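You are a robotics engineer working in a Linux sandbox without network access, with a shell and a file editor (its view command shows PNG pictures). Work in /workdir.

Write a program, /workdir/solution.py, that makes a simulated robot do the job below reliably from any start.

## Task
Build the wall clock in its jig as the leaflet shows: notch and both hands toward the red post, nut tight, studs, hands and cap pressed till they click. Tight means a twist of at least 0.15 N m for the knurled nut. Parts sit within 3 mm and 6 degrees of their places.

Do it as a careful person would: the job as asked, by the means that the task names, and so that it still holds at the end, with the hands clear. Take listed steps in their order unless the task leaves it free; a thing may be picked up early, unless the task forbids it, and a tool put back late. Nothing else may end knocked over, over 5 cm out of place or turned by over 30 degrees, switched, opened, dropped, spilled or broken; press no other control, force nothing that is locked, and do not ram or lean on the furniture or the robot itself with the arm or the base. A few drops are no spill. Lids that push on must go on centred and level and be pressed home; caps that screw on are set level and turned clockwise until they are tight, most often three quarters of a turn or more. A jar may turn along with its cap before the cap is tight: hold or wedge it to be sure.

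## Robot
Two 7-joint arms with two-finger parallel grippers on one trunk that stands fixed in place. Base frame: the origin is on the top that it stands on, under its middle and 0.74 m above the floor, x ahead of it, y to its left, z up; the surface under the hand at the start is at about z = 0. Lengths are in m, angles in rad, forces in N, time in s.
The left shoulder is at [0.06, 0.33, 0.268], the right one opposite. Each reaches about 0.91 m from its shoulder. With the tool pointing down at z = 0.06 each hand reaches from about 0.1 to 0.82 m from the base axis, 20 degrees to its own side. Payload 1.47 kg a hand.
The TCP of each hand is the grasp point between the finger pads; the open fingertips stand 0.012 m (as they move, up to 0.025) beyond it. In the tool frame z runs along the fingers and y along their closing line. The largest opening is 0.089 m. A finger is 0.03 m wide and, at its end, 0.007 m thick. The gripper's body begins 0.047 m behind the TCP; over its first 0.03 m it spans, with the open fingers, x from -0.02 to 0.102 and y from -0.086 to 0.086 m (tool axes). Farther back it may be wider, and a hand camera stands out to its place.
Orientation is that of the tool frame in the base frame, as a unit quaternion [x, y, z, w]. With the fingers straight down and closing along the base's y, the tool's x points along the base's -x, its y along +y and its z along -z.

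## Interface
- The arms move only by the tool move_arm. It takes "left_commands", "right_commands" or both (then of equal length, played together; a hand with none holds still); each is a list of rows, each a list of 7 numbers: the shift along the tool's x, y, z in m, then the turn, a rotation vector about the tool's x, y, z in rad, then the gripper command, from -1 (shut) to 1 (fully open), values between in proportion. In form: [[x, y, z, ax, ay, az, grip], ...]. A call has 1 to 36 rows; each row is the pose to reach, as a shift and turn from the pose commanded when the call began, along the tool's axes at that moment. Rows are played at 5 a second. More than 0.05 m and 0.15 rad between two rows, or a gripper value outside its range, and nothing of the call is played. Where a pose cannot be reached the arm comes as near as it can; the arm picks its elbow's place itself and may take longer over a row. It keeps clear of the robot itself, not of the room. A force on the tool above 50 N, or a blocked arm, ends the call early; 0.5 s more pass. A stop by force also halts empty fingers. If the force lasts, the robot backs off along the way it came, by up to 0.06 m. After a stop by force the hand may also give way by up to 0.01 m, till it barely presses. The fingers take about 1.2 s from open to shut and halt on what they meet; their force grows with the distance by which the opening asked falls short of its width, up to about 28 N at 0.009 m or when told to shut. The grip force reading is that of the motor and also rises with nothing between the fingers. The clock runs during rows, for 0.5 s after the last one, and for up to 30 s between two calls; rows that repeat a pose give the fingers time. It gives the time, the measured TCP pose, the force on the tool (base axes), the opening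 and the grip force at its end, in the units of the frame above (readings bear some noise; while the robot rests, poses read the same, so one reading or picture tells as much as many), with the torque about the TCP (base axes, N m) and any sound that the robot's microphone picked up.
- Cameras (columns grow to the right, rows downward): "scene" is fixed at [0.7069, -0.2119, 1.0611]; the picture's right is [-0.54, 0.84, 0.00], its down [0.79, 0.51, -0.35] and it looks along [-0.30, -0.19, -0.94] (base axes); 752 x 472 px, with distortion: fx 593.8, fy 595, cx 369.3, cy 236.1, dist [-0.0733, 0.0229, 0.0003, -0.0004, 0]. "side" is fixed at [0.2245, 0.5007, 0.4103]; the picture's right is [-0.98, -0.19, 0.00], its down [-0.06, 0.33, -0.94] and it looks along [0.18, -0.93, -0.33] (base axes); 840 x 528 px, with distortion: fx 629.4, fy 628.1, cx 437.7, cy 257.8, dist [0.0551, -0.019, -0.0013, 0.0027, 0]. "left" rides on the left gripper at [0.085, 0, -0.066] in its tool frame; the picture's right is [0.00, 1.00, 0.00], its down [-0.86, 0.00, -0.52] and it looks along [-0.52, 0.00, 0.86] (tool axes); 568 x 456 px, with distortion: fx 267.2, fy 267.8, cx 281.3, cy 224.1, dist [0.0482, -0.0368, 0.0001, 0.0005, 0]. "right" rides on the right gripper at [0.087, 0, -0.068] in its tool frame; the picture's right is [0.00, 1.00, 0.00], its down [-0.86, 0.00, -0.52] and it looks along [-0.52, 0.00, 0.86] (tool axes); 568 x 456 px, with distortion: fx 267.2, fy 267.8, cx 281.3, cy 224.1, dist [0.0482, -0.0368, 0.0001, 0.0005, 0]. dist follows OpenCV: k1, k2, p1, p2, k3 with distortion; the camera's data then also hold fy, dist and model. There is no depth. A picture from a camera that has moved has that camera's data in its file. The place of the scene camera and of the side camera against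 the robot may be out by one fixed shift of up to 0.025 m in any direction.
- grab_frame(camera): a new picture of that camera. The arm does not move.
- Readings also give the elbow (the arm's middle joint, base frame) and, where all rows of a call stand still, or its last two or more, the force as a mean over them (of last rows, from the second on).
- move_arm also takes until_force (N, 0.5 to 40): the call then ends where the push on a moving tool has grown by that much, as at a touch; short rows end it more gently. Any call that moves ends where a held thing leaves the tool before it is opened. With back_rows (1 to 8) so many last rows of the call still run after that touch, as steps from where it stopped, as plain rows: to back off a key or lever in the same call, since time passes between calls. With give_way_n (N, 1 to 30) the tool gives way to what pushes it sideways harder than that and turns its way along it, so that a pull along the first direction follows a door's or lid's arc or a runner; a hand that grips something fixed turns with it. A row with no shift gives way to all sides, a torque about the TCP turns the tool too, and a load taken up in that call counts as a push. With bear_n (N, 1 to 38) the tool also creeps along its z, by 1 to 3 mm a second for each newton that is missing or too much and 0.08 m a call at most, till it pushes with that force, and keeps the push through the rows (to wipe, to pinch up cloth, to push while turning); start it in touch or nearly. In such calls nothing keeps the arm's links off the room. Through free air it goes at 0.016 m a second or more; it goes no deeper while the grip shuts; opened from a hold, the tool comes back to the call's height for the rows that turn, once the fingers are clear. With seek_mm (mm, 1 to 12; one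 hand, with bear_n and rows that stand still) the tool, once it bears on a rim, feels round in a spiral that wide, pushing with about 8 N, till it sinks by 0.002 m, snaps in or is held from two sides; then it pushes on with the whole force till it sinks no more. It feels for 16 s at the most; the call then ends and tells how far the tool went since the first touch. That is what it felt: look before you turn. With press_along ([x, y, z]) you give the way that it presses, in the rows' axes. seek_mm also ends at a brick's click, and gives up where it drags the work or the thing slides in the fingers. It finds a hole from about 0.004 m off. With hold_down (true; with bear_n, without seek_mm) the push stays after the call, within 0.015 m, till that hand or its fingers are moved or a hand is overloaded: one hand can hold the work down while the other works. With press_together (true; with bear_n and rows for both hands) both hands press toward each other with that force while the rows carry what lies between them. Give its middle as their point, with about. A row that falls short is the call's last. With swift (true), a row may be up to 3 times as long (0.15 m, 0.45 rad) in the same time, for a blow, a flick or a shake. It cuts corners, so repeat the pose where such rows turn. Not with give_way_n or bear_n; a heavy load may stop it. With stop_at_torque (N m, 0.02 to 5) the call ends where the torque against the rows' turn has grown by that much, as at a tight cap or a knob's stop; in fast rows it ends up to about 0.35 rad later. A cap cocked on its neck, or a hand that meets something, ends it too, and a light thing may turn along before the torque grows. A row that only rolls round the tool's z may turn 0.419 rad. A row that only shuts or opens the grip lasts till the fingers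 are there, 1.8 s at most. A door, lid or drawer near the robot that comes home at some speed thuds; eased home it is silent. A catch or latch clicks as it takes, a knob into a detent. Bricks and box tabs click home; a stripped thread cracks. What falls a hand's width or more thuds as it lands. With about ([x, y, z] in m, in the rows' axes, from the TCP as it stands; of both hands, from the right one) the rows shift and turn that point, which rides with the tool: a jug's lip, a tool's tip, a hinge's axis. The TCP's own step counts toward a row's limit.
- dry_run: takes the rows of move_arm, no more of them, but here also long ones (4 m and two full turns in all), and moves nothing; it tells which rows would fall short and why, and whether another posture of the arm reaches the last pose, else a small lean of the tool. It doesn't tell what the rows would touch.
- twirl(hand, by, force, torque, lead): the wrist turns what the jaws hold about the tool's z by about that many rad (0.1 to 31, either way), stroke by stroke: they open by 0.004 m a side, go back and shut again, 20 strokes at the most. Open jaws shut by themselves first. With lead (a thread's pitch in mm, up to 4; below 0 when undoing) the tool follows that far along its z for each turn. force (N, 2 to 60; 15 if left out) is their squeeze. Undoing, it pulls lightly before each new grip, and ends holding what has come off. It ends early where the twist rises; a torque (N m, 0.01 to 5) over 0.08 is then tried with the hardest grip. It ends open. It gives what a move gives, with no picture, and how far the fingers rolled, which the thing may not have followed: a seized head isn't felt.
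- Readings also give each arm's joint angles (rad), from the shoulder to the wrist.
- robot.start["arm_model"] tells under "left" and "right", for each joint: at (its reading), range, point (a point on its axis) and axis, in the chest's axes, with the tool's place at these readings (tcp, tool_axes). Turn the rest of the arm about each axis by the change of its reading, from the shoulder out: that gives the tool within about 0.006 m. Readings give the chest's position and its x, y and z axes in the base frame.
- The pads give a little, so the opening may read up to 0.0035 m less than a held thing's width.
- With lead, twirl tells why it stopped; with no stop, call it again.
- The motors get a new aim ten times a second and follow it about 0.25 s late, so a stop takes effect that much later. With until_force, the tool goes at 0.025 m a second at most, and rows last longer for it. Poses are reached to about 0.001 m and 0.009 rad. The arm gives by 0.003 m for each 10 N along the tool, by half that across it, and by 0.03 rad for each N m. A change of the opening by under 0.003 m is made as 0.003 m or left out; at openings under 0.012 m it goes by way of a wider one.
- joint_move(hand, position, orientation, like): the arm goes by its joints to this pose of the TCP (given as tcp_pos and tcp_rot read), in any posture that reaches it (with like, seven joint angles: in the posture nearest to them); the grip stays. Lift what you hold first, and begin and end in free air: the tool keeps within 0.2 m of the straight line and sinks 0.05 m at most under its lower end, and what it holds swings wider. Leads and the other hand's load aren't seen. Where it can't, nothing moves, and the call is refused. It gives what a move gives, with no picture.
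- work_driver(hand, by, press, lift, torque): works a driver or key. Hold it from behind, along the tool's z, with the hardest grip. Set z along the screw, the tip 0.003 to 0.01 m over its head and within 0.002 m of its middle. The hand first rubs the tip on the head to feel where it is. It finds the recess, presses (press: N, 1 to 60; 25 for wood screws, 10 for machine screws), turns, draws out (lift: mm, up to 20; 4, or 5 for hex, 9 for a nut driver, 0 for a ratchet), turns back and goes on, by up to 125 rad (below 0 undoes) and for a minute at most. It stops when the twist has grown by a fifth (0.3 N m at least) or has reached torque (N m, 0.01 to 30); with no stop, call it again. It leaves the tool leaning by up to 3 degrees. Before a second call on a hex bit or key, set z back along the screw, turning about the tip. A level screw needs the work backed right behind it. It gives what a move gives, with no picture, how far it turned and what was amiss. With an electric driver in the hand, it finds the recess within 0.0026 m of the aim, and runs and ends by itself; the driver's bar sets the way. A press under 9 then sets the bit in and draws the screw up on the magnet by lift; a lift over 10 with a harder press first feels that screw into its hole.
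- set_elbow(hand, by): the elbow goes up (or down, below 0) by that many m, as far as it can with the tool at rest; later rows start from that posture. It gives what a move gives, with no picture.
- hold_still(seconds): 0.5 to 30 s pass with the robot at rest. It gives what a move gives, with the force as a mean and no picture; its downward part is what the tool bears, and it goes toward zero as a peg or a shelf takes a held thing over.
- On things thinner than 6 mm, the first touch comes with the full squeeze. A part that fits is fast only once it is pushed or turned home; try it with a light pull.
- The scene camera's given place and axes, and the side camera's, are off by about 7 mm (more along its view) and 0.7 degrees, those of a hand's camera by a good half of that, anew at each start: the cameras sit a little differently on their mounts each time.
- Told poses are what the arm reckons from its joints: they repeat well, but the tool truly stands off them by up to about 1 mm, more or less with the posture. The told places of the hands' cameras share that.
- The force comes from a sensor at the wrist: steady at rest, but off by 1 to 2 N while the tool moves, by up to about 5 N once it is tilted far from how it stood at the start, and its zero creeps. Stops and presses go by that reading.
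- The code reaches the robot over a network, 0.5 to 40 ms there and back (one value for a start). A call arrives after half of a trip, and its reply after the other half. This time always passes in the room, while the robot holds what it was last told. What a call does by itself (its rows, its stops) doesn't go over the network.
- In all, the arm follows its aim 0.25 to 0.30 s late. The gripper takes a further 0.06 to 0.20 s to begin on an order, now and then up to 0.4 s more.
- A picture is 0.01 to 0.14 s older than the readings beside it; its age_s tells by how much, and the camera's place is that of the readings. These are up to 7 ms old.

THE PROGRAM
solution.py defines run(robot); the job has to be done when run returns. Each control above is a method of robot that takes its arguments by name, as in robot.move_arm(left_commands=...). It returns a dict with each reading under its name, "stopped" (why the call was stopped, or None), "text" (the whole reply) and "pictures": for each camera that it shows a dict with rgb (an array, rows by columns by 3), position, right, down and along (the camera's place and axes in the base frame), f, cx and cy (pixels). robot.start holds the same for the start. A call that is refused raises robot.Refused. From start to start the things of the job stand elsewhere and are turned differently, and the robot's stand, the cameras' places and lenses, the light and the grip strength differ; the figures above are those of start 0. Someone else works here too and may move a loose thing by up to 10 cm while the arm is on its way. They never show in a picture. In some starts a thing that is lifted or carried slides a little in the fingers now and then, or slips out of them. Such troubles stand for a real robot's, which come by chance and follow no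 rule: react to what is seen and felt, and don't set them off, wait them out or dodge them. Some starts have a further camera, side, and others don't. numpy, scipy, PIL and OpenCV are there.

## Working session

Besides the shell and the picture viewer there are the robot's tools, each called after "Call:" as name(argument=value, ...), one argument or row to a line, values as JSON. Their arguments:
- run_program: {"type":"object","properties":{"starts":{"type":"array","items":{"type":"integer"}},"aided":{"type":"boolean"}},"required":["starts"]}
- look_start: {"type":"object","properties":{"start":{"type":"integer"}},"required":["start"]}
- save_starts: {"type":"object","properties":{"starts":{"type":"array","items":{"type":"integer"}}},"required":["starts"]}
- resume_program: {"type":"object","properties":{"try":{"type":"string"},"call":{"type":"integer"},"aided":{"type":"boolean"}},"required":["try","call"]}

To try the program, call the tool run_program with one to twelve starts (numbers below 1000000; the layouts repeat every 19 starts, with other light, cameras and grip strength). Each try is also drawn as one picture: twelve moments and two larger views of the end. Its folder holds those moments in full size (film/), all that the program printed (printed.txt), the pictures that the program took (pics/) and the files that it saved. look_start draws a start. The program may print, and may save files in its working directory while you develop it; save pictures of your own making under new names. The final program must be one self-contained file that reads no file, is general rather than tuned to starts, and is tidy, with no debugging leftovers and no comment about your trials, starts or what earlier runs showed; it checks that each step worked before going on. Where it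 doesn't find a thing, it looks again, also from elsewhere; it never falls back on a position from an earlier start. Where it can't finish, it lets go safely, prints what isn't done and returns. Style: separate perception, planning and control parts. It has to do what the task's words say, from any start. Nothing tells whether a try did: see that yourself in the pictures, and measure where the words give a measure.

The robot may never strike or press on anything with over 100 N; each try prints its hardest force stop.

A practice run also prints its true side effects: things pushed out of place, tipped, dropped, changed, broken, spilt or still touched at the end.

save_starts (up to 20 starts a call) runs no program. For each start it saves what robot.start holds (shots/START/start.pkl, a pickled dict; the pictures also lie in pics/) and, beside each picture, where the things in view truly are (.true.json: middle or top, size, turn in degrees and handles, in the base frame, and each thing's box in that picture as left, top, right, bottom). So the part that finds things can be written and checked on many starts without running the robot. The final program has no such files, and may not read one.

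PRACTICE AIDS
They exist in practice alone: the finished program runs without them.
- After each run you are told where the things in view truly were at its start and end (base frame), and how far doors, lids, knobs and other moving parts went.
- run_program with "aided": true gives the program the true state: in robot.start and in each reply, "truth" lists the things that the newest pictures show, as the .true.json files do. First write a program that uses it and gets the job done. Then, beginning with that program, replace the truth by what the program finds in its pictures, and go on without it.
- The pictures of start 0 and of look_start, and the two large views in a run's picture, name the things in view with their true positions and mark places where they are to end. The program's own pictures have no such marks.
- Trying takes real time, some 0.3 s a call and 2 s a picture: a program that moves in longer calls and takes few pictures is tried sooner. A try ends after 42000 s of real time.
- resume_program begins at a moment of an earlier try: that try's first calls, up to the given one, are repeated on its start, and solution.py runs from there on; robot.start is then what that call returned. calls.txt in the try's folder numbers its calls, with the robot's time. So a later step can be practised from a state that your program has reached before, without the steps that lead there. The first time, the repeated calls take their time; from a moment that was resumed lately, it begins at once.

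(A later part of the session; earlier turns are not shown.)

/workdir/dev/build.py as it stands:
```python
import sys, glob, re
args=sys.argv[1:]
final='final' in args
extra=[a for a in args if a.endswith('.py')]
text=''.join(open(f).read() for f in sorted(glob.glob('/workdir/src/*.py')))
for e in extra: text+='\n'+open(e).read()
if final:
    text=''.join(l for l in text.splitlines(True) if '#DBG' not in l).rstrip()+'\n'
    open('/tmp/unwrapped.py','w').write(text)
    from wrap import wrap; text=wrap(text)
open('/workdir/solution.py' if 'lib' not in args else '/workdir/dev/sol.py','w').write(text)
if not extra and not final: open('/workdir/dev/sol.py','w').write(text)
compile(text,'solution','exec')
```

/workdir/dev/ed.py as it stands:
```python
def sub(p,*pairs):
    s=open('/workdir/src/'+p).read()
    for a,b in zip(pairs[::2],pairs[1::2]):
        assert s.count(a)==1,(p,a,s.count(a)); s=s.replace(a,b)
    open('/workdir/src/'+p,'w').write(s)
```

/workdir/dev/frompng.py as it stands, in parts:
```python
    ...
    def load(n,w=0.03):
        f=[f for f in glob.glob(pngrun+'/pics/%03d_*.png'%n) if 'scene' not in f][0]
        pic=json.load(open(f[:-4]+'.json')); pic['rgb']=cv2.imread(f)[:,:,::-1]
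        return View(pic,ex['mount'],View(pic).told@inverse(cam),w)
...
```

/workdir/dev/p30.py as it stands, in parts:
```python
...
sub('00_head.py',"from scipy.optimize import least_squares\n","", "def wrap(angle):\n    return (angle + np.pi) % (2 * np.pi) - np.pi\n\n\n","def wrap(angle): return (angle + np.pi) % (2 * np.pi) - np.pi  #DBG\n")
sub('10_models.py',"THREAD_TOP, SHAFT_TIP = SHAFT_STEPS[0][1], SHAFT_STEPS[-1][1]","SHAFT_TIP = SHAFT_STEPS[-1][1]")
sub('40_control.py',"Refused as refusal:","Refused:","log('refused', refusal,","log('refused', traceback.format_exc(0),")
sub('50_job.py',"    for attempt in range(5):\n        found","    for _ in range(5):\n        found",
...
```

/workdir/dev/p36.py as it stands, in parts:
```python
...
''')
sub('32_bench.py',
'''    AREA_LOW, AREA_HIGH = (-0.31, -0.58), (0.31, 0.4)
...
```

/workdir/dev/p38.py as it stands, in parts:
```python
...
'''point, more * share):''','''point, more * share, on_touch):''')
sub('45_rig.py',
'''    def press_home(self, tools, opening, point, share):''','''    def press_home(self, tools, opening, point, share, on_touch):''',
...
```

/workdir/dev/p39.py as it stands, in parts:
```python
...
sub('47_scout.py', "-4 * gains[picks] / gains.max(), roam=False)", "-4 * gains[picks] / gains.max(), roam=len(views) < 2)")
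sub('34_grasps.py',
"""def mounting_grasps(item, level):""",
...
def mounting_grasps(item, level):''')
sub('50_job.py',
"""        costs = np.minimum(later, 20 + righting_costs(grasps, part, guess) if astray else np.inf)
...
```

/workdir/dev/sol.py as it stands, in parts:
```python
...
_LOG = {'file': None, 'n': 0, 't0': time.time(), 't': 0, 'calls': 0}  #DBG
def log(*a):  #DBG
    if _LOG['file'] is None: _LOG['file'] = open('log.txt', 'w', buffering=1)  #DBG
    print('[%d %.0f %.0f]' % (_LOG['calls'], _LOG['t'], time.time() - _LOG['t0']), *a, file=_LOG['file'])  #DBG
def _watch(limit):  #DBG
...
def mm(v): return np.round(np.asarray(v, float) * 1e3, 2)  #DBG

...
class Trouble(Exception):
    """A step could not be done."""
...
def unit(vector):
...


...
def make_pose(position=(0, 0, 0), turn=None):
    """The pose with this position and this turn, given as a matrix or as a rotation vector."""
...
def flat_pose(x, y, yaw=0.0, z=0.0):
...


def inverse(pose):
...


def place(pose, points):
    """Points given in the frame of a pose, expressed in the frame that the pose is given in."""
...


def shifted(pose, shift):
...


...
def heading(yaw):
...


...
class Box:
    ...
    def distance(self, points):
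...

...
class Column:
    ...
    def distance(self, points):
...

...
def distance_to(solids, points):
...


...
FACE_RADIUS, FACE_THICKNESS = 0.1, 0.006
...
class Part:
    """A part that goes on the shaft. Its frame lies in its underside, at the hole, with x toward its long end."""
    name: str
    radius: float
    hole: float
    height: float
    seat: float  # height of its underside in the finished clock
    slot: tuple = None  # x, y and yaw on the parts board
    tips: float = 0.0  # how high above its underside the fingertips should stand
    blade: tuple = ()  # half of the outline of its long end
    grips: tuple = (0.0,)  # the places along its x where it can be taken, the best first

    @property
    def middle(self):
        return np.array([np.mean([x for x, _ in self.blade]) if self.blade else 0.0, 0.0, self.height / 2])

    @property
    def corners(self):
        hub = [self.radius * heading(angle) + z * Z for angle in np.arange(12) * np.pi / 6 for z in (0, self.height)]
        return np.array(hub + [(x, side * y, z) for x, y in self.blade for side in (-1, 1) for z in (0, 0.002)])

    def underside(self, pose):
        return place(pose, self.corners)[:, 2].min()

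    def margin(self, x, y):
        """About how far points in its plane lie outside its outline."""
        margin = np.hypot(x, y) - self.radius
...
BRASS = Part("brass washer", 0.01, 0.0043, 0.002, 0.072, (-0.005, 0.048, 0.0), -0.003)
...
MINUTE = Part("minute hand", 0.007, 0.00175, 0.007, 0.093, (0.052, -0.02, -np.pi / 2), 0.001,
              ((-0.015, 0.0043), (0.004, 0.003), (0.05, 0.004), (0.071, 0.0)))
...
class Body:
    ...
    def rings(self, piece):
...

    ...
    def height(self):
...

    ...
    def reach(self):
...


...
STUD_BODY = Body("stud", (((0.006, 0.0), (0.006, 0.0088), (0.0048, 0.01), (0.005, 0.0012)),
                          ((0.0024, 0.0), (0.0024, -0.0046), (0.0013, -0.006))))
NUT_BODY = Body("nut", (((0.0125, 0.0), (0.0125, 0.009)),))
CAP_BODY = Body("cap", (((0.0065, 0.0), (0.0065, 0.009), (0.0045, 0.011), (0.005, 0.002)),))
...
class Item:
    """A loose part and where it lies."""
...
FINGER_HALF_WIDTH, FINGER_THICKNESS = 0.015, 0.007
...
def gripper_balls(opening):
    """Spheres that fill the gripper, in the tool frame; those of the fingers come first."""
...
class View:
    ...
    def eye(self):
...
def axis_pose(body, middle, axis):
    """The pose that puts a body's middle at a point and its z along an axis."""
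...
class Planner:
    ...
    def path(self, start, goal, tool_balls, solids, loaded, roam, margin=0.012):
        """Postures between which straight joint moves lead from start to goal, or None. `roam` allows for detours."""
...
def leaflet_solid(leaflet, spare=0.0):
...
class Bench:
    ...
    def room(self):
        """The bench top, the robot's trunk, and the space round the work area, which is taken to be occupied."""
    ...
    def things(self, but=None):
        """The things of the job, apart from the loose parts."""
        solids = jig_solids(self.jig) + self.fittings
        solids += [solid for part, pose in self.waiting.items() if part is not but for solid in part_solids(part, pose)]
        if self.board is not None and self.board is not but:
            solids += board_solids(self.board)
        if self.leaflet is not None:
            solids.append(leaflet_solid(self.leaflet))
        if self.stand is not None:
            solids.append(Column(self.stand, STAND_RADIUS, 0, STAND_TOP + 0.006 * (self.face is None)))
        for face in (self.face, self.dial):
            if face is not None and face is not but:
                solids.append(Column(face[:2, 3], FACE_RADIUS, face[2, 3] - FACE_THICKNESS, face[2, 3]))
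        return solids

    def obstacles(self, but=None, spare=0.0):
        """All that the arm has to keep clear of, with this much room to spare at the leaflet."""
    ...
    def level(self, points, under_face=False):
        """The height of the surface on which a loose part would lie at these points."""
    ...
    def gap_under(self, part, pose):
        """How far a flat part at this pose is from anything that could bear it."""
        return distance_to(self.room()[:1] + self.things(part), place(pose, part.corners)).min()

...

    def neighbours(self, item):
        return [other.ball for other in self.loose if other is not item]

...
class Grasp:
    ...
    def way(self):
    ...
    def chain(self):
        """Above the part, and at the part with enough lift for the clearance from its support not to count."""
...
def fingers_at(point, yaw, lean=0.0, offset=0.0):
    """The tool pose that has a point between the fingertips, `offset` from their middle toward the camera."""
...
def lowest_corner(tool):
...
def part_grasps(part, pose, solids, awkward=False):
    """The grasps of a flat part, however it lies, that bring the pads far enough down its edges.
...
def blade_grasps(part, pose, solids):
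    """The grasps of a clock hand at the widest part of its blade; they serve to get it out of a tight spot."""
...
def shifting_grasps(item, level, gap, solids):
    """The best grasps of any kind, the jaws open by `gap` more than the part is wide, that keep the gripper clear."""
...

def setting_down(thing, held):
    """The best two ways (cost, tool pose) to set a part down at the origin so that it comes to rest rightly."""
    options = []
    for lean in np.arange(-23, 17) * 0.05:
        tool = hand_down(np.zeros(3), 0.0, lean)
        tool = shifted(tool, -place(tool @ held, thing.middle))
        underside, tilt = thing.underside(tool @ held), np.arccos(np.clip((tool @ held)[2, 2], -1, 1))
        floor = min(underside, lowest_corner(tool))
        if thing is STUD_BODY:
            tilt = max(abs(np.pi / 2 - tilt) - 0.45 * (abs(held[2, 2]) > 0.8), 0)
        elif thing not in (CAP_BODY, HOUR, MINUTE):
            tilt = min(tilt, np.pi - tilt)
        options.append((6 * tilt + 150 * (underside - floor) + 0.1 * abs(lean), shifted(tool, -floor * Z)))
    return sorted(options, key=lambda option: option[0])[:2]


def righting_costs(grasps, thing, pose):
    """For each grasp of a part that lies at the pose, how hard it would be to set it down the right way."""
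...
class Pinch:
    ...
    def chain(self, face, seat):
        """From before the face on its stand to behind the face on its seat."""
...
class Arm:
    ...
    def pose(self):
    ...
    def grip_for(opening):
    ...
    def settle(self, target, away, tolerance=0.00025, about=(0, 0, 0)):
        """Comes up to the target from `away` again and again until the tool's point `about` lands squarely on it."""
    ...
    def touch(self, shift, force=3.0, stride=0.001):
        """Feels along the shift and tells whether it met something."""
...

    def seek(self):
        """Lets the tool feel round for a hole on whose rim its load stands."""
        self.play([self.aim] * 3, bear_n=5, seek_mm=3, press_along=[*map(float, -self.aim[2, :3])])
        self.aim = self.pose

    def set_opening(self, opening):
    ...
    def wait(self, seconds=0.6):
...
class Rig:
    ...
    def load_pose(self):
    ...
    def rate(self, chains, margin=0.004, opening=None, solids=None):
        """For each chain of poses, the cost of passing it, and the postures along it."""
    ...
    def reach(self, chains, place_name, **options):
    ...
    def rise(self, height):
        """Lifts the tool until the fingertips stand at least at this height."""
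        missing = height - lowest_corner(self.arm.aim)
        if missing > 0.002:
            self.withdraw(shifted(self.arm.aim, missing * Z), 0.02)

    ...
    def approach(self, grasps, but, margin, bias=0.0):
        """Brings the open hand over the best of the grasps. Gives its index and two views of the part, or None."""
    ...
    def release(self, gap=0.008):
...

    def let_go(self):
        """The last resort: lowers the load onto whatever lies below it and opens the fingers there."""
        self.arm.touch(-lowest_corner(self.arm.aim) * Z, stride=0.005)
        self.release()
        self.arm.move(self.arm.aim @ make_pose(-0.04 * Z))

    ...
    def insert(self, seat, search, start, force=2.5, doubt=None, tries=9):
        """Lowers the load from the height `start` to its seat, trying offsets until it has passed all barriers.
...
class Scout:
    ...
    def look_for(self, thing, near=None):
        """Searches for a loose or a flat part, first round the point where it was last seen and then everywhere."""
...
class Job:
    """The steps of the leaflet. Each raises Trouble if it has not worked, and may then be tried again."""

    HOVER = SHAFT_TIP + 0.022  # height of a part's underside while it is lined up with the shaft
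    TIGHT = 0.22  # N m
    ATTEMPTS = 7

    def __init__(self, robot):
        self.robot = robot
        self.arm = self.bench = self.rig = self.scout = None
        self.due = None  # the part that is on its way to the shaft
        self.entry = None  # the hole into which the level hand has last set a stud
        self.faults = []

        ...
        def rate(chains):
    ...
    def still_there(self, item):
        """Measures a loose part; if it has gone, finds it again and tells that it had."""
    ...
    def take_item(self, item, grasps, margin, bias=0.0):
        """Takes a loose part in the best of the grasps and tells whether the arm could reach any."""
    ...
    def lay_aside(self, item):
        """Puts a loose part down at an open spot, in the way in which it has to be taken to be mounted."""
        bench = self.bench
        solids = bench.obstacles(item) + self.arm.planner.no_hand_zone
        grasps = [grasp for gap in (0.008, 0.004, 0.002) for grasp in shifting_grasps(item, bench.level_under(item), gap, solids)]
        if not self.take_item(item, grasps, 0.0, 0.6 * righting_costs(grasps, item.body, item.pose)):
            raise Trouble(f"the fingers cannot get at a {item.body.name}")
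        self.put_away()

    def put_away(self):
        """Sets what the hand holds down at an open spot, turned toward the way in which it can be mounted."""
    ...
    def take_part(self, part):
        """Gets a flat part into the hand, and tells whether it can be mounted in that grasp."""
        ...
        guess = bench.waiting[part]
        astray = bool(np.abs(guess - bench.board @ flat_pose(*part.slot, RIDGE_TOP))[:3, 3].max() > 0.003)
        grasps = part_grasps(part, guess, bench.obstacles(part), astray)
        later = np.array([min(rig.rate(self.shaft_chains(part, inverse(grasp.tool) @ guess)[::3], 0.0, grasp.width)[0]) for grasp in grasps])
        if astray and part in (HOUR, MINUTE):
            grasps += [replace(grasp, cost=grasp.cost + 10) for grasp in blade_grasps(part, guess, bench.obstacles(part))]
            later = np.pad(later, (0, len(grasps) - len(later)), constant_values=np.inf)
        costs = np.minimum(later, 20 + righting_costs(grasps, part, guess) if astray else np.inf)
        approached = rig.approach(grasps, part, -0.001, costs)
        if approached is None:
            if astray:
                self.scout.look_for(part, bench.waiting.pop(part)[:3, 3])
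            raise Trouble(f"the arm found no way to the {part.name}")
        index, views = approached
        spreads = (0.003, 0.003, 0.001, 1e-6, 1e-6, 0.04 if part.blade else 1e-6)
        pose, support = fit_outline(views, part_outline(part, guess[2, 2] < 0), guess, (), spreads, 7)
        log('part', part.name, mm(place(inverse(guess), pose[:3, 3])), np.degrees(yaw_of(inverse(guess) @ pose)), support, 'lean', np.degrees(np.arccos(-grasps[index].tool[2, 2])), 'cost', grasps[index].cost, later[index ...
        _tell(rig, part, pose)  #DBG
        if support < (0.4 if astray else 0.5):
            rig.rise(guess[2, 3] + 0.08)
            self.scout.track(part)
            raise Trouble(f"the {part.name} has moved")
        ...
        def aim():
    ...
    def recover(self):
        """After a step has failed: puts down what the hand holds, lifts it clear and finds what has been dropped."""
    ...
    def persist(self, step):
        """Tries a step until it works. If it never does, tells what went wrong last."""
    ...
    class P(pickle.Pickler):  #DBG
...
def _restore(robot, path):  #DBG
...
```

View /workdir/view/a.png

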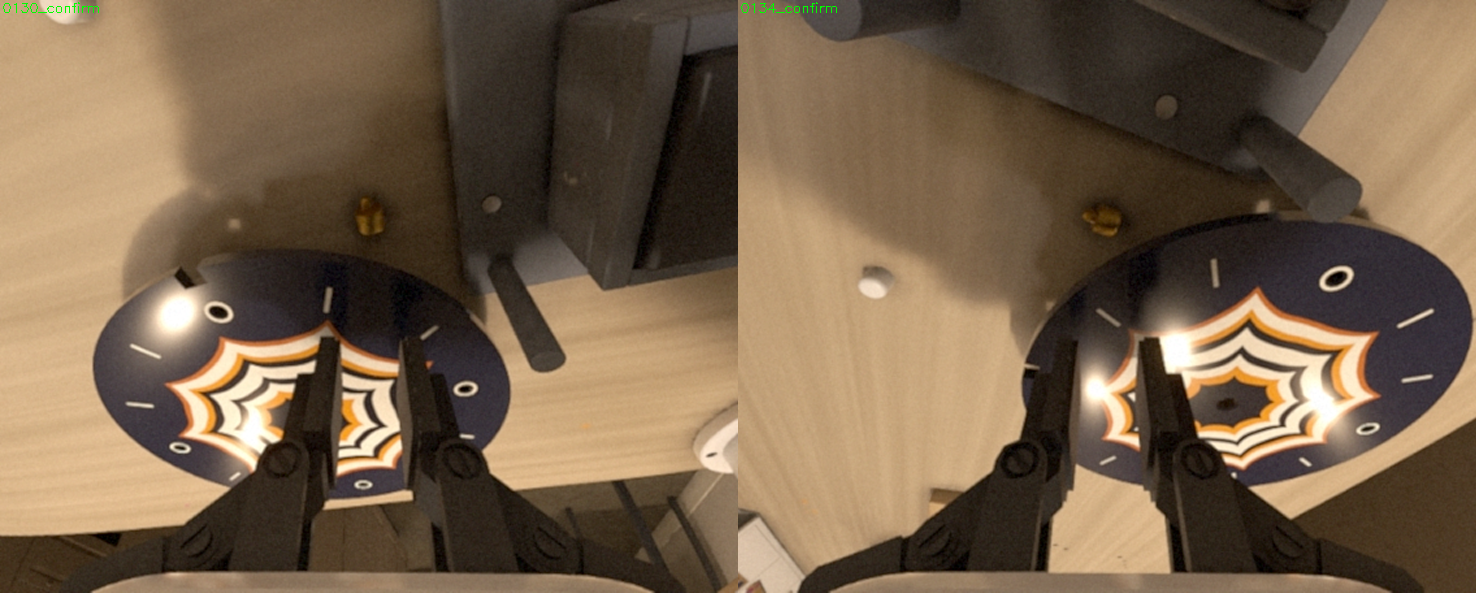

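```bash
cd /workdir && cat > dev/p41.py <<'EOF'
from ed import sub
sub('10_models.py',
"""    name: str
    pieces: tuple

""",
"""    name: str
    pieces: tuple
    blade = ()

""",
"""    def underside(self, pose):
        return min(place(pose, self.rings(piece))[:, 2].min() for piece in self.pieces)
""",
"""    @property
    def corners(self):
        return np.concatenate([self.rings(piece) for piece in self.pieces])

    def underside(self, pose):
        return place(pose, self.corners)[:, 2].min()
""")
sub('32_bench.py',
"distance_to(self.room()[:1] + self.things(part), place(pose, part.corners)).min()",
"distance_to(self.room()[:1] + self.things(self.leaflet), place(pose, part.corners)).min()",
"""        if self.leaflet is not None:
            solids.append(leaflet_solid(self.leaflet))""",
"""        if self.leaflet is not None and self.leaflet is not but:
            solids.append(leaflet_solid(self.leaflet))""",
"""    def neighbours(self, item):""",
'''    def way_out(self, tool, balls):
        """The level shift that brings the spheres of a tool out from under the face."""
        face, centres = self.face if self.dial is None else self.dial, place(tool, balls[:, :3])
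        if face is None:
            return np.zeros(3)
        outward = (centres - face[:3, 3]) * (1, 1, 0)
        depths = (FACE_RADIUS + balls[:, 3] + 0.003 - np.linalg.norm(outward, axis=1)) * (centres[:, 2] < face[2, 3] - FACE_THICKNESS)
        return unit(outward[np.argmax(depths)]) * max(depths.max(), 0)

    def neighbours(self, item):''')
sub('34_grasps.py',
"""def setting_down(thing, held):""",
'''def escapes(thing, pose, solids):
    """The best shifts by which a part could slide toward more room without running into anything or rolling."""
    corners, shares = place(pose, thing.corners), np.linspace(0, 1, 8)[1:, None, None]
    rolls = isinstance(thing, Body) and abs(pose[2, 2]) < 0.7
    shifts = [length * heading(yaw) for length in (0.03, 0.06) for yaw in np.arange(48) * np.pi / 24]
    shifts = [shift for shift in shifts if distance_to(solids, corners + 0.003 * Z + shares * shift).min() > -0.001
              and not (rolls and abs(np.cross(shift, pose[:3, 2])[2]) > 0.006)]
    above = pose[:3, 3] + np.outer((0.02, 0.06), Z)
    return sorted(shifts, key=lambda shift: -distance_to(solids, above + shift).sum())[:10]


def drags(thing, pose, solids):
    """Ways to draw a part along under a corner of the shut fingers: (cost, tool pose, shift), the best first."""
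    solids = [solid for solid in solids if solid.distance(pose[:3, 3]) < 0.35]
    corners, balls, shifts, ways = place(pose, thing.corners), gripper_balls(0.0), escapes(thing, pose, solids), []

    def clearance(tool, shift):
        return (distance_to(solids, place(tool, balls[:, :3]) + np.linspace(0.002 * Z, 0.002 * Z + shift, 7)[:, None]) - balls[:, 3]).min()

    for x in [0.0] + [x for x, _ in thing.blade[-2:-1]]:
        point = place(pose, (x, 0, 0.001 if x else thing.height / 2))
        point[2] = corners[np.linalg.norm(corners - point, axis=1) < 0.014, 2].max()
        for yaw, lean, side in itertools.product(np.arange(24) * np.pi / 12, (0.3, 0.6, 0.9, 1.15), (-1, 1)):
            tool = fingers_at(point, yaw, side * lean, side * FINGER_HALF_WIDTH)
            if clearance(tool, 0.02 * Z) > 0.001:
                rooms = [clearance(tool, shift) for shift in shifts]
                ways += [(0.2 * rank + lean + 500 * max(0.003 - room, 0), tool, shifts[rank]) for rank, room in enumerate(rooms) if room > 0.001][:1]
    return sorted(ways, key=lambda way: way[0])[:60]


def setting_down(thing, held):''')
sub('45_rig.py',
'''        """Lifts the tool until the fingertips stand at least at this height."""
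        missing = height - lowest_corner(self.arm.aim)
        if missing > 0.002:
''',
'''        """Lifts the tool, past the face's rim, until the fingertips stand at least at this height."""
        missing, sidestep = height - lowest_corner(self.arm.aim), self.bench.way_out(self.arm.aim, self.balls())
        if missing > 0.002:
            if sidestep.any():
                log('SIDESTEP', mm(sidestep))  #DBG
                self.arm.shift(sidestep, until_force=5)
''',
"""    def let_go(self):""",
'''    def drag(self, thing, pose, but=None):
        """Draws a part that the fingers cannot get round toward the open, and tells how it should then lie."""
        arm, solids = self.arm, self.bench.obstacles(but)
        ways, self.misses = drags(thing, pose, solids + arm.planner.no_hand_zone), []
        chains = [[shifted(tool, step) for step in (0.02 * Z, 0.002 * Z, shift + 0.002 * Z, shift + 0.02 * Z)] for _, tool, shift in ways]
        arm.set_opening(0)
        _, tool, shift = ways[self.reach(chains, f"the {thing.name}", margin=0.0, bias=[way[0] for way in ways], solids=solids)]
        log('DRAG', thing.name, len(ways), mm(shift @ self.bench.jig[:3, :3]), 'lean', np.degrees(np.arccos(-tool[2, 2])))  #DBG
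        arm.settle(shifted(tool, 0.01 * Z), 0.005 * Z, 0.0005)
        if arm.touch(-0.016 * Z, 2.5):
            arm.shift(shift, stride=0.003, **arm.bearing_down(2))
        arm.shift(0.02 * Z, until_force=8)
        return shifted(pose, shift)

    def let_go(self):''')
sub('40_control.py',
"""    def seek(self):""",
'''    def bearing_down(self, force):
        """The options of a move that keeps pushing straight down."""
        return {"bear_n": force, "press_along": [*map(float, -self.aim[2, :3])]}

    def seek(self):''',
"bear_n=5, seek_mm=3, press_along=[*map(float, -self.aim[2, :3])])", "seek_mm=3, **self.bearing_down(5))")
sub('50_job.py',
"""        approached = rig.approach(grasps, part, -0.001, costs)
        if approached is None:
            if astray:
                self.scout.look_for(part, bench.waiting.pop(part)[:3, 3])
            raise Trouble(f"the arm found no way to the {part.name}")
""",
"""        approached = None if astray and len(rig.misses) > 2 else rig.approach(grasps, part, -0.001, costs)
        if approached is None:
            if astray:
                rig.dropped = part, bench.waiting.pop(part)[:3, 3]
                rig.drag(part, guess)
            raise Trouble(f"the fingers cannot get at the {part.name}")
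""",
"""        if not self.take_item(item, grasps, 0.0, 0.6 * righting_costs(grasps, item.body, item.pose)):
            raise Trouble(f"the fingers cannot get at a {item.body.name}")
        self.put_away()
""",
"""        if self.take_item(item, grasps, 0.0, 0.6 * righting_costs(grasps, item.body, item.pose)):
            self.put_away()
        else:
            item.pose = self.rig.drag(item.body, item.pose, item)
""",
"    ATTEMPTS = 7", "    ATTEMPTS = 11")
EOF
cd dev && python3 p41.py && cd .. && python3 dev/build.py lib && cat > dev/t89.py <<'EOF'
import sys, glob, pickle, time, numpy as np
sys.path.insert(0,'dev')
import sol; from sol import *
sol.log=lambda *a:print(*a)
np.set_printoptions(precision=3,suppress=True)
class R: pass
def show(job,thing,pose,but=None):
    b=job.bench; rig=job.rig; t=time.time(); S=b.obstacles(but)
    ways=drags(thing,pose,S+job.arm.planner.no_hand_zone)
    chains = [[shifted(tool, step) for step in (0.02 * Z, 0.002 * Z, shift + 0.002 * Z, shift + 0.02 * Z)] for _, tool, shift in ways]
    c=rig.rate(chains,0.0,0.0,S)[0]+[w[0] for w in ways]
    print(thing.name,mm(place(inverse(b.jig),pose[:3,3])).round(),len(ways),np.isfinite(c).sum(),[(round(float(c[i]),1),mm(ways[i][2]@b.jig[:3,:3]).round()[:2],round(np.degrees(np.arccos(-ways[i][1][2,2])))) for i in np.argsort(c)[:1]],round(time.time()-t,1))
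job=sol._restore(R(),'runs/059_start254/state_14.pk'); b=job.bench; del b.waiting[MINUTE]
show(job,MINUTE,b.jig@flat_pose(-.002,-.089,0,.008)@make_pose(turn=np.pi*X)@make_pose(turn=-.08*Y))
show(job,MINUTE,b.jig@flat_pose(.02,-.085,np.pi,0))
show(job,MINUTE,b.jig@flat_pose(-.025,-.085,0,0))
show(job,BRASS,b.jig@flat_pose(.0,-.085,0,0))
show(job,BRASS,b.jig@flat_pose(.04,-.085,0,0))
show(job,BRASS,b.jig@flat_pose(0,-.055,0,.01))
show(job,BRASS,b.jig@flat_pose(-.055,0,0,.01))
show(job,NUT_BODY,b.jig@flat_pose(0,-.085,0,0))
show(job,CAP_BODY,b.jig@flat_pose(0,-.085,0,0))
show(job,STUD_BODY,b.jig@axis_pose(STUD_BODY,np.array((0,-.085,.006)),X))
job=sol._restore(R(),'runs/059_start249/state_02.pk'); b=job.bench
it=min(b.loose,key=lambda i:np.linalg.norm(i.centre-(.42,.34,0))); show(job,it.body,it.pose,it)
EOF
python3 dev/t89.py
```

```text
minute hand [ -2. -89.   8.] 1 1 [(2.3, array([59., -8.]), 52)] 0.7
minute hand [ 20. -85.   0.] 0 0 [] 0.6
minute hand [-25. -85.   0.] 0 0 [] 0.6
brass washer [ -0. -85.   0.] 0 0 [] 0.3
brass washer [ 40. -85.   0.] 0 0 [] 0.3
brass washer [ -0. -55.  10.] 0 0 [] 0.3
brass washer [-55.   0.  10.] 0 0 [] 0.3
nut [ -0. -85.   0.] 0 0 [] 0.3
cap [ -0. -85.   0.] 0 0 [] 0.4
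stud [ -5. -85.   6.] 0 0 [] 0.4
stud [-11. 107.   7.] 0 0 [] 0.4
```

```bash
cd /workdir; grep -h "\] board" runs/05[569]*/log.txt | sed 's/\([0-9]\.[0-9]\)[0-9]*/\1/g; s/  */ /g' | head -45; grep -h "\] leaflet" runs/059*/log.txt | sed 's/\([0-9]\.[0-9]\)[0-9]*/\1/g; s/  */ /g'
```

```text
[45 70 73] board [ 5.9 -230.3 0. ] -2.5 0.7
[754 1271 1851] board [ 5.8 -229.9 0. ] -2.5 0.8
[44 62 61] board [ -0.5 -260.0 0. ] -0.0 0.6
[51 72 70] board [ -28.9 -232.3 0. ] -3.0 0.9
[47 68 65] board [ -15.1 -229.9 0. ] 0.4 0.7
[54 79 80] board [ 2.4 -228.8 0. ] -0.3 0.7
[54 80 84] board [ 12.9 -266.2 0. ] -1.0 0.7
[875 1372 1996] board [ 13.2 -265.9 0. ] -1.1 0.8
[52 77 77] board [ -0.0 -259.8 0. ] 0.0 0.6
[47 66 66] board [ -56.5 -258.0 0. ] -4.2 0.8
[51 79 77] board [ 31.8 -233.7 0. ] -5.9 0.8
[50 68 66] board [ 10.9 -243.0 0. ] -7.0 0.7
[51 71 74] board [ 3.2 -303.8 0. ] 3.9 0.7
[57 79 83] board [ 0.0 -260.1 0. ] 0.0 0.7
[47 64 62] board [ -29.3 -289.5 0. ] 0.3 0.7
[53 79 77] board [ 38.1 -269.1 0. ] -2.7 0.8
[45 63 65] board [ 5.9 -230.5 0. ] -2.5 0.7
[51 74 78] board [ 0.1 -260.1 0. ] 0.0 0.8
[55 80 75] board [ 2.5 -228.5 0. ] -0.4 0.7
[48 69 60] board [ -72.8 -275.7 0. ] -25.9 0.7
[56 81 78] board [ -0.0 -260.2 -0. ] -0.0 0.8
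[48 71 69] board [ 32.1 -233.9 0. ] -6.0 0.8
[49 75 80] board [ 0.0 -259.7 0. ] 0.0 0.7
[55 74 80] board [ 10.7 -243.1 0. ] -6.9 0.8
[55 78 82] board [ 0.1 -260.1 0. ] 0.0 0.8
[50 74 65] board [ 4.1 -277.7 0. ] 2.3 0.7
[53 72 72] board [ -29.4 -289.1 -0. ] 0.2 0.8
[49 78 84] board [ 5.9 -230.2 0. ] -2.5 0.7
[45 65 64] board [ -0.4 -260.3 0. ] -0.0 0.8
[53 77 79] board [ -0.1 -260.1 0. ] 0.0 0.8
[51 74 76] board [ -29.1 -232.1 0. ] -3.0 0.8
[52 76 74] board [ -14.8 -230.4 0. ] 0.3 0.7
[58 83 85] board [ 2.0 -228.9 0. ] -0.6 0.7
[52 72 82] board [ 13.1 -266.0 0. ] -0.9 0.7
[53 78 82] board [ 0.0 -259.7 0. ] 0.1 0.7
[50 76 71] board [ -73.1 -276.1 0. ] -25.9 0.8
[47 65 65] board [ -56.7 -258.1 0. ] -4.2 0.8
[53 72 69] leaflet [212.3 18.4 0. ] 0.5
[49 78 79] leaflet [197.6 10.5 0. ] 0.5
[45 65 62] leaflet [225.4 -3.0 0. ] 0.5
[53 77 76] leaflet [193.8 12.5 0. ] 0.5
[51 74 73] leaflet [ 197.8 -100. 0. ] 0.7
[52 76 71] leaflet [227.9 2.4 0. ] 0.8
[58 83 82] leaflet [200.3 -17.3 0. ] 0.5
[52 72 78] leaflet [223.8 -51.0 0. ] 0.6
[53 78 78] leaflet [ 219.4 -110.3 0. ] 0.7
[50 76 69] leaflet [214.1 26.9 0. ] 0.4
[47 65 63] leaflet [203.2 -94.2 0. ] 0.6
```

```bash
cd /workdir && nproc && cat > dev/t90.py <<'EOF'
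import sys, glob, pickle, time, numpy as np
sys.path.insert(0,'dev')
import sol; from sol import *
sol.log=lambda *a:None
from multiprocessing import Pool
class R: pass
def can_drag(job,thing,pose,but=None):
    b=job.bench; rig=job.rig; S=b.obstacles(but)
    ways=drags(thing,pose,S+job.arm.planner.no_hand_zone)
    chains = [[shifted(tool, step) for step in (0.02 * Z, 0.002 * Z, shift + 0.002 * Z, shift + 0.02 * Z)] for _, tool, shift in ways]
    return np.isfinite(rig.rate(chains,0.0,0.0,S)[0]).any()
def reach(job,gr,S,m):
    for o in {g.width+g.gap for g in gr}:
        if np.isfinite(job.rig.rate([g.chain() for g in gr if g.width+g.gap==o],m,o,S)[0]).any(): return True
    return False
def work(n):
    job=sol._restore(R(),'runs/059_start%d/state_08.pk'%n); b=job.bench; b.waiting={}; b.loose=[]; rnd=np.random.default_rng(n); out=[]
    for thing in (MINUTE,BRASS,NUT_BODY,STUD_BODY):
        k=0
        while k<7:
            r=rnd.uniform(.05,.125); a=rnd.uniform(-3.1,0); p=place(b.jig,r*heading(a)); lv=float(b.level(p[None],True)[0]); yaw=rnd.uniform(0,6.28)
            pose=axis_pose(thing,p+(lv+.006)*Z,heading(yaw)) if thing is STUD_BODY else flat_pose(*p[:2],yaw,lv)
            S=b.obstacles()
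            if distance_to(S,place(pose,thing.corners)).min()<-.0005: continue
            k+=1
            if isinstance(thing,Body):
                it=Item(thing,pose); gr=[g for gap in (.008,.002) for g in shifting_grasps(it,lv,gap,S+job.arm.planner.no_hand_zone)]; ok=reach(job,gr,S,0)
            else:
                gr=part_grasps(thing,pose,S,True)+(blade_grasps(thing,pose,S) if thing.blade else []); ok=reach(job,gr,S,-.001)
            out.append((thing.name,round(r*1000),'grasp' if ok else 'DRAG' if can_drag(job,thing,pose) else 'none'))
    return out
with Pool(4) as P: res=sum(P.map(work,[247,249,250,251,252,253,254,255]),[])
for name in ('minute hand','brass washer','nut','stud'):
    for k in ('grasp','DRAG','none'): print(name,k,sorted(r for n,r,o in res if n==name and o==k))
EOF
time OMP_NUM_THREADS=1 python3 dev/t90.py
```

```text
2
minute hand grasp [57, 65, 67, 67, 78, 80, 80, 88, 90, 91, 93, 93, 96, 102, 105, 107, 107, 108, 110, 111, 112, 112, 114, 114, 117, 117, 117, 117, 117, 122, 122]
minute hand DRAG [107, 109]
minute hand none [51, 51, 53, 54, 55, 56, 57, 61, 62, 62, 62, 63, 65, 65, 66, 67, 68, 69, 79, 83, 91, 94, 94]
brass washer grasp [83, 88, 97, 101, 101, 103, 106, 110, 111, 112, 112, 117, 118, 119, 120, 120, 121, 122]
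brass washer DRAG [87, 105, 108, 112, 114]
brass washer none [50, 51, 52, 52, 55, 55, 56, 60, 60, 60, 60, 62, 63, 63, 64, 64, 66, 68, 68, 70, 70, 72, 76, 77, 82, 86, 88, 88, 88, 100, 102, 103, 107]
nut grasp [73, 86, 90, 90, 90, 91, 92, 98, 99, 102, 104, 105, 105, 107, 107, 107, 109, 113, 113, 114, 114, 114, 115, 115, 116, 117, 117, 120, 122, 122, 122, 123]
nut DRAG []
nut none [51, 52, 53, 53, 54, 54, 55, 56, 59, 59, 63, 64, 65, 65, 66, 67, 67, 68, 69, 72, 74, 76, 78, 82]
stud grasp [69, 86, 88, 88, 89, 89, 99, 100, 100, 101, 102, 106, 107, 109, 111, 114, 114, 115, 115, 115, 115, 115, 117, 119, 120, 120, 121, 125]
stud DRAG [111]
stud none [53, 54, 55, 57, 60, 61, 63, 63, 65, 66, 66, 66, 68, 69, 72, 72, 74, 79, 80, 81, 82, 86, 93, 93, 95, 98, 104]
real	1m59.622s
user	3m49.736s
sys	0m1.033s
```

```bash
cd /workdir && cat > dev/e37.py <<'EOF'
RESUME='/workdir/runs/059_start254/state_14.pk'
def run(robot):
    _watch(5000)
    try:
        job=_restore(robot,RESUME); rig,arm,b=job.rig,job.arm,job.bench; part=MINUTE
        arm.wait(.5); arm.aim=arm.pose; arm.grip=arm.grip_for(.03); _LOG['calls']=955
        del b.waiting[MINUTE]; job.due=MINUTE
        rig.dropped=(part,place(b.jig,(.033,-.058,.11)))
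        def step():
            job.recover()
            if not job.take_part(part):
                job.put_away(); raise Trouble('turned first')
        rnd=np.random.default_rng(5)
        for k in range(9):
            if k in (1,2): rig.misses=[Grasp(np.eye(4),0)]*3
            r=job.persist(step); log('TRIAL result',k,r)
            if r: break
            try:
                rig.rise(.11); p=(rnd.uniform(-.01,.06),rnd.uniform(-.125,-.09))
                rig.reach([[b.jig@flat_pose(*p,rnd.uniform(-1.2,.2),.095)@inverse(rig.load.held)]],'spot')
                p=rig.load_pose[:3,3]; rig.release(); rig.dropped=(part,p)
            except Trouble: pass
        it=b.loose[0]; job.recover(); job.still_there(it); it.pose=rig.drag(it.body,it.pose,it); job.still_there(it)
    except BaseException: log(traceback.format_exc()); print('EXC')
EOF
python3 dev/build.py dev/e37.py; rm -rf runs/061* runs/063*; cat > dev/dr.sh <<'EOF'
grep "TRIAL\|stray\|standing\|TROUBLE\|\] part \|held\|DRAG\|SIDESTEP\|Error\|inspect\|RAISED the arm" runs/$1/log.txt | cut -c1-190 | sed 's/\([0-9]\.[0-9][0-9]\)[0-9]*/\1/g; s/  */ /g; s/minute hand//; s/^\[\([0-9]*\) [0-9 ]*\]/\1/'
EOF
```

```text
(no output)
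```

Call:
resume_program(
  try="059_start254",
  call=950,
  aided=true,
)

```text
start 254: the program ran to its end; ended at 2600 s after 823 calls; force stops 0; side effects: none; picture: runs/064_start254/film.png
truly, at the start (base frame, m): steel hanger middle [0.205, 0.104, 0.023], turned 135.0 degrees; rubber washer middle [0.335, 0.232, 0.024], turned -135.0 degrees; poured clock face middle [0.505, 0.538, 0.043], turned -166.0 degrees; brass washer middle [0.298, 0.196, 0.023], turned -135.0 degrees; knurled nut middle [0.26, -0.014, 0.005], turned -105.0 degrees; hour stud middle [0.131, 0.217, 0.006], turned 160.0 degrees; hour stud middle [0.372, 0.307, 0.016], turned -104.0 degrees; hour stud middle [0.072, 0.043, 0.006], turned -67.0 degrees; hour stud middle [0.069, 0.088, 0.006], turned -66.0 degrees; short hour hand middle [0.357, 0.173, 0.026], turned 135.0 degrees; long minute hand middle [0.271, 0.089, 0.026], turned 135.0 degrees; white cap middle [0.28, 0.349, 0.006], turned -16.0 degrees; leaflet middle [0.613, 0.092, 0.133], turned -141.0 degrees; clock movement middle [0.428, 0.322, 0.075], turned -135.0 degrees; parts board middle [0.268, 0.158, 0.011], turned -135.0 degrees
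truly, at the end (base frame, m): poured clock face middle [0.428, 0.322, 0.068], turned -135.0 degrees; brass washer middle [0.428, 0.323, 0.072], turned -106.0 degrees; knurled nut middle [0.428, 0.322, 0.078], turned -82.0 degrees; hour stud middle [0.485, 0.266, 0.074], turned 91.0 degrees; hour stud middle [0.484, 0.379, 0.074], turned 87.0 degrees; hour stud middle [0.372, 0.265, 0.074], turned 95.0 degrees; hour stud middle [0.371, 0.378, 0.075], turned 46.0 degrees; short hour hand middle [0.44, 0.311, 0.089], turned -135.0 degrees; long minute hand middle [0.39, 0.238, 0.004], turned -150.0 degrees; white cap middle [0.276, 0.378, 0.006], turned -16.0 degrees; clock movement middle [0.428, 0.322, 0.075], turned -135.0 degrees; parts board middle [0.267, 0.157, 0.011], turned -136.0 degrees; drying stand middle [0.505, 0.537, 0.02], turned -166.0 degrees; leaflet middle [0.613, 0.092, 0.133], turned -141.0 degrees
```

```bash
cd /workdir; bash dev/dr.sh 064_start254 | head -150
```

```text
977 stray  [ 10.9 -53.27 79.68] [-0.00 0.08 -0.99] 0.92 1.0 0.1
986 part  [ 0.92 -1.08 0.14] -0.40 0.85 lean 34.37 cost 1.89 inf
992 held [10.43 -0.09 20.92] 14.1
1030 stray  [ 81.27 151.16 0.4 ] [ 0.02 -0.01 0.99] 0.96 1.0 -1.18
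1030 TROUBLE turned first 
1039 part  [0.42 0.16 0.94] 0.11 0.97 lean 8.53e-07 cost 2.44e-16 0.05
1043 held [ 0.29 0.19 25.06] 14.1
1045 TRIAL result 0 None
1074 stray  [ 38.62 -110.4 22.47] [-0.13 0.09 -0.98] 0.45 0.92 0.44
1074 standing [0.77 0.66 0.77 0.68]
1081 stray  [ 46.86 -111.82 23.08] [-0.10 0.12 -0.98] 0.93 0.92 1.03
1085 DRAG  60 [ 57.94 -15.59 0. ] lean 17.18
1089 TROUBLE the fingers cannot get at the  
1118 stray  [ 48.83 -111.44 15.91] [-0.09 -0.22 0.96] 0.84 1.0 0.2
1128 part  [-0.24 1.36 0.56] -1.13 0.46 lean 34.37 cost 3.53 0.02
1134 held [14.15 0.37 28.87] 13.4
1135 move_arm p [382.3 205.4 69.6] OFF [6.04 0.38 9.4 ] 0.00 F [ 0.5 -0.2 -1.4] w 0.0 stopped in row 3 (left hand): the held thing left the tool; the commanded pose is now 
1137 TROUBLE the  slipped out of the fingers 
1166 stray  [ 54.06 -109.37 22.08] [-0.16 0.13 -0.97 ] 0.90 1.0 -0.25
1176 part  [ 0.3 0.04 -0.43] -0.22 0.91 lean 51.56 cost 6.63 inf
1180 TROUBLE the fingers met something above the  
1190 part  [ 0.89 0.27 -1.65] -1.24 0.85 lean 65.89 cost 9.40 inf
1194 held [-13.18 0.51 20.54] 13.4
1221 stray  [ 151.61 -267.54 8.61] [ 0.07 -0.08 -0.99] 0.93 1.0 -0.46
1221 TROUBLE turned first 
1231 part  [-0.17 0.6 0.04] -0.42 0.86 lean 34.37 cost 1.83 inf
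1236 held [11.07 -0.01 20.77] 14.1
1263 stray  [ 132.21 -263.54 3.99] [-0.00 -0.11 -0.99] 0.41 1.0 -3.75
1263 standing [0.89 0.72 0.77 0.73]
1286 stray  [ 142.67 -265.82 0.91] [ 0.02 -0.00 0.99] 0.95 1.0 0.59
1286 TROUBLE turned first 
1295 part  [0.48 0.25 1.99] -0.25 0.92 lean 0.0 cost 0.0 0.06
1301 held [ 0.01 0.14 23.81] 14.1
1303 TRIAL result 1 None
1335 stray  [ 3.09 -90.32 4.93] [0.02 0.19 0.98] 0.79 0.65 -0.8
1340 DRAG  12 [59.48 -7.89 0. ] lean 65.89
1344 TROUBLE the fingers cannot get at the  
1410 stray  [ 7.15 -79.58 1.18] [-0.00 -0.02 0.99] 0.94 0.6 -0.44
1412 RAISED the arm found no way to the 
1412 TROUBLE the arm found no way to the  
1440 stray  [ 5.15 -78.64 3.27] [ 0.00 0.01 -0.99] 0.95 0.23 -3.84
1440 standing [0.49 0.48 0.42 0.46]
1446 stray  [ 8.22 -79.83 3.59] [ 0.01 0.04 -0.99 ] 0.95 0.15 -3.72
1446 standing [0.31 0.39 0.31 0.38]
1466 stray  [ 5.2 -78.7 5.67] [ 0.00 0.05 -0.99] 0.97 0.57 -1.67
1472 DRAG  4 [60. -0.06 0. ] lean 51.56
1476 TROUBLE the fingers cannot get at the  
1497 stray  [ 6.75 -79.12 0.64] [-0.04 -0.01 0.99] 0.96 0.6 0.29
1499 RAISED the arm found no way to the 
1499 TROUBLE the arm found no way to the  
1521 stray  [ 6.65 -78.95 0.41] [-0.04 -0.00 0.99] 0.96 0.6 -0.05
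1523 RAISED the arm found no way to the 
1523 TROUBLE the arm found no way to the  
1542 stray  [ 5.89 -79.06 -0.51] [-0.00 0.01 0.99] 0.99 0.57 -0.82
1544 RAISED the arm found no way to the 
1544 TROUBLE the arm found no way to the  
1563 stray  [ 5.32 -79.01 6.04] [-0.05 0.04 -0.99] 0.95 0.56 -1.4
1569 DRAG  5 [60. -0.06 0. ] lean 51.56
1573 TROUBLE the fingers cannot get at the  
1594 stray  [ 93.86 -101.09 -33.98] [-0.16 0.29 0.94 ] 0.28 0.85 -57.95
1594 standing [0.54 0.65 0.53 0.67]
1600 stray  [ 5.81 -78.77 -0.56] [-0.03 -0.00 0.99] 0.97 0.57 -0.88
1602 RAISED the arm found no way to the 
1602 TROUBLE the arm found no way to the  
1621 stray  [ 7.36 -79.32 1.49] [ 0.01 -0.02 0.99] 0.95 0.57 -0.78
1623 RAISED the arm found no way to the 
1623 TROUBLE the arm found no way to the  
1651 stray  [ 5.76 -78.62 6.36] [-0.00 0.05 -0.99] 0.96 0.57 -1.02
1657 DRAG  4 [60. -0.06 0. ] lean 51.56
1661 TROUBLE the fingers cannot get at the  
1692 stray  [ 12.12 -99.49 -10.42] [ 0.16 -0.12 -0.97] 0.28 0.42 -18.71
1692 standing [0.3 0.32 0.44 0.38]
1719 stray  [ 5.57 -78.85 5.98] [-0.00 0.05 -0.99] 0.94 0.57 -1.42
1725 DRAG  4 [60. -0.06 0. ] lean 51.56
1729 TROUBLE the fingers cannot get at the  
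1729 TRIAL result 2 the fingers cannot get at the 
1750 stray  [ 5.44 -78.94 5.82] [-0.02 0.04 -0.99] 0.97 0.55 -1.56
1759 inspect cap 2 [ 0.75 -0.77 -0.45] [-0. -0. 1.] 0.09
1767 DRAG cap 50 [-23.78 18.29 0. ] lean 17.18
1777 inspect cap 2 [ 0.07 1.44 -0.1 ] [-0. 0. 1.] 0.06
```

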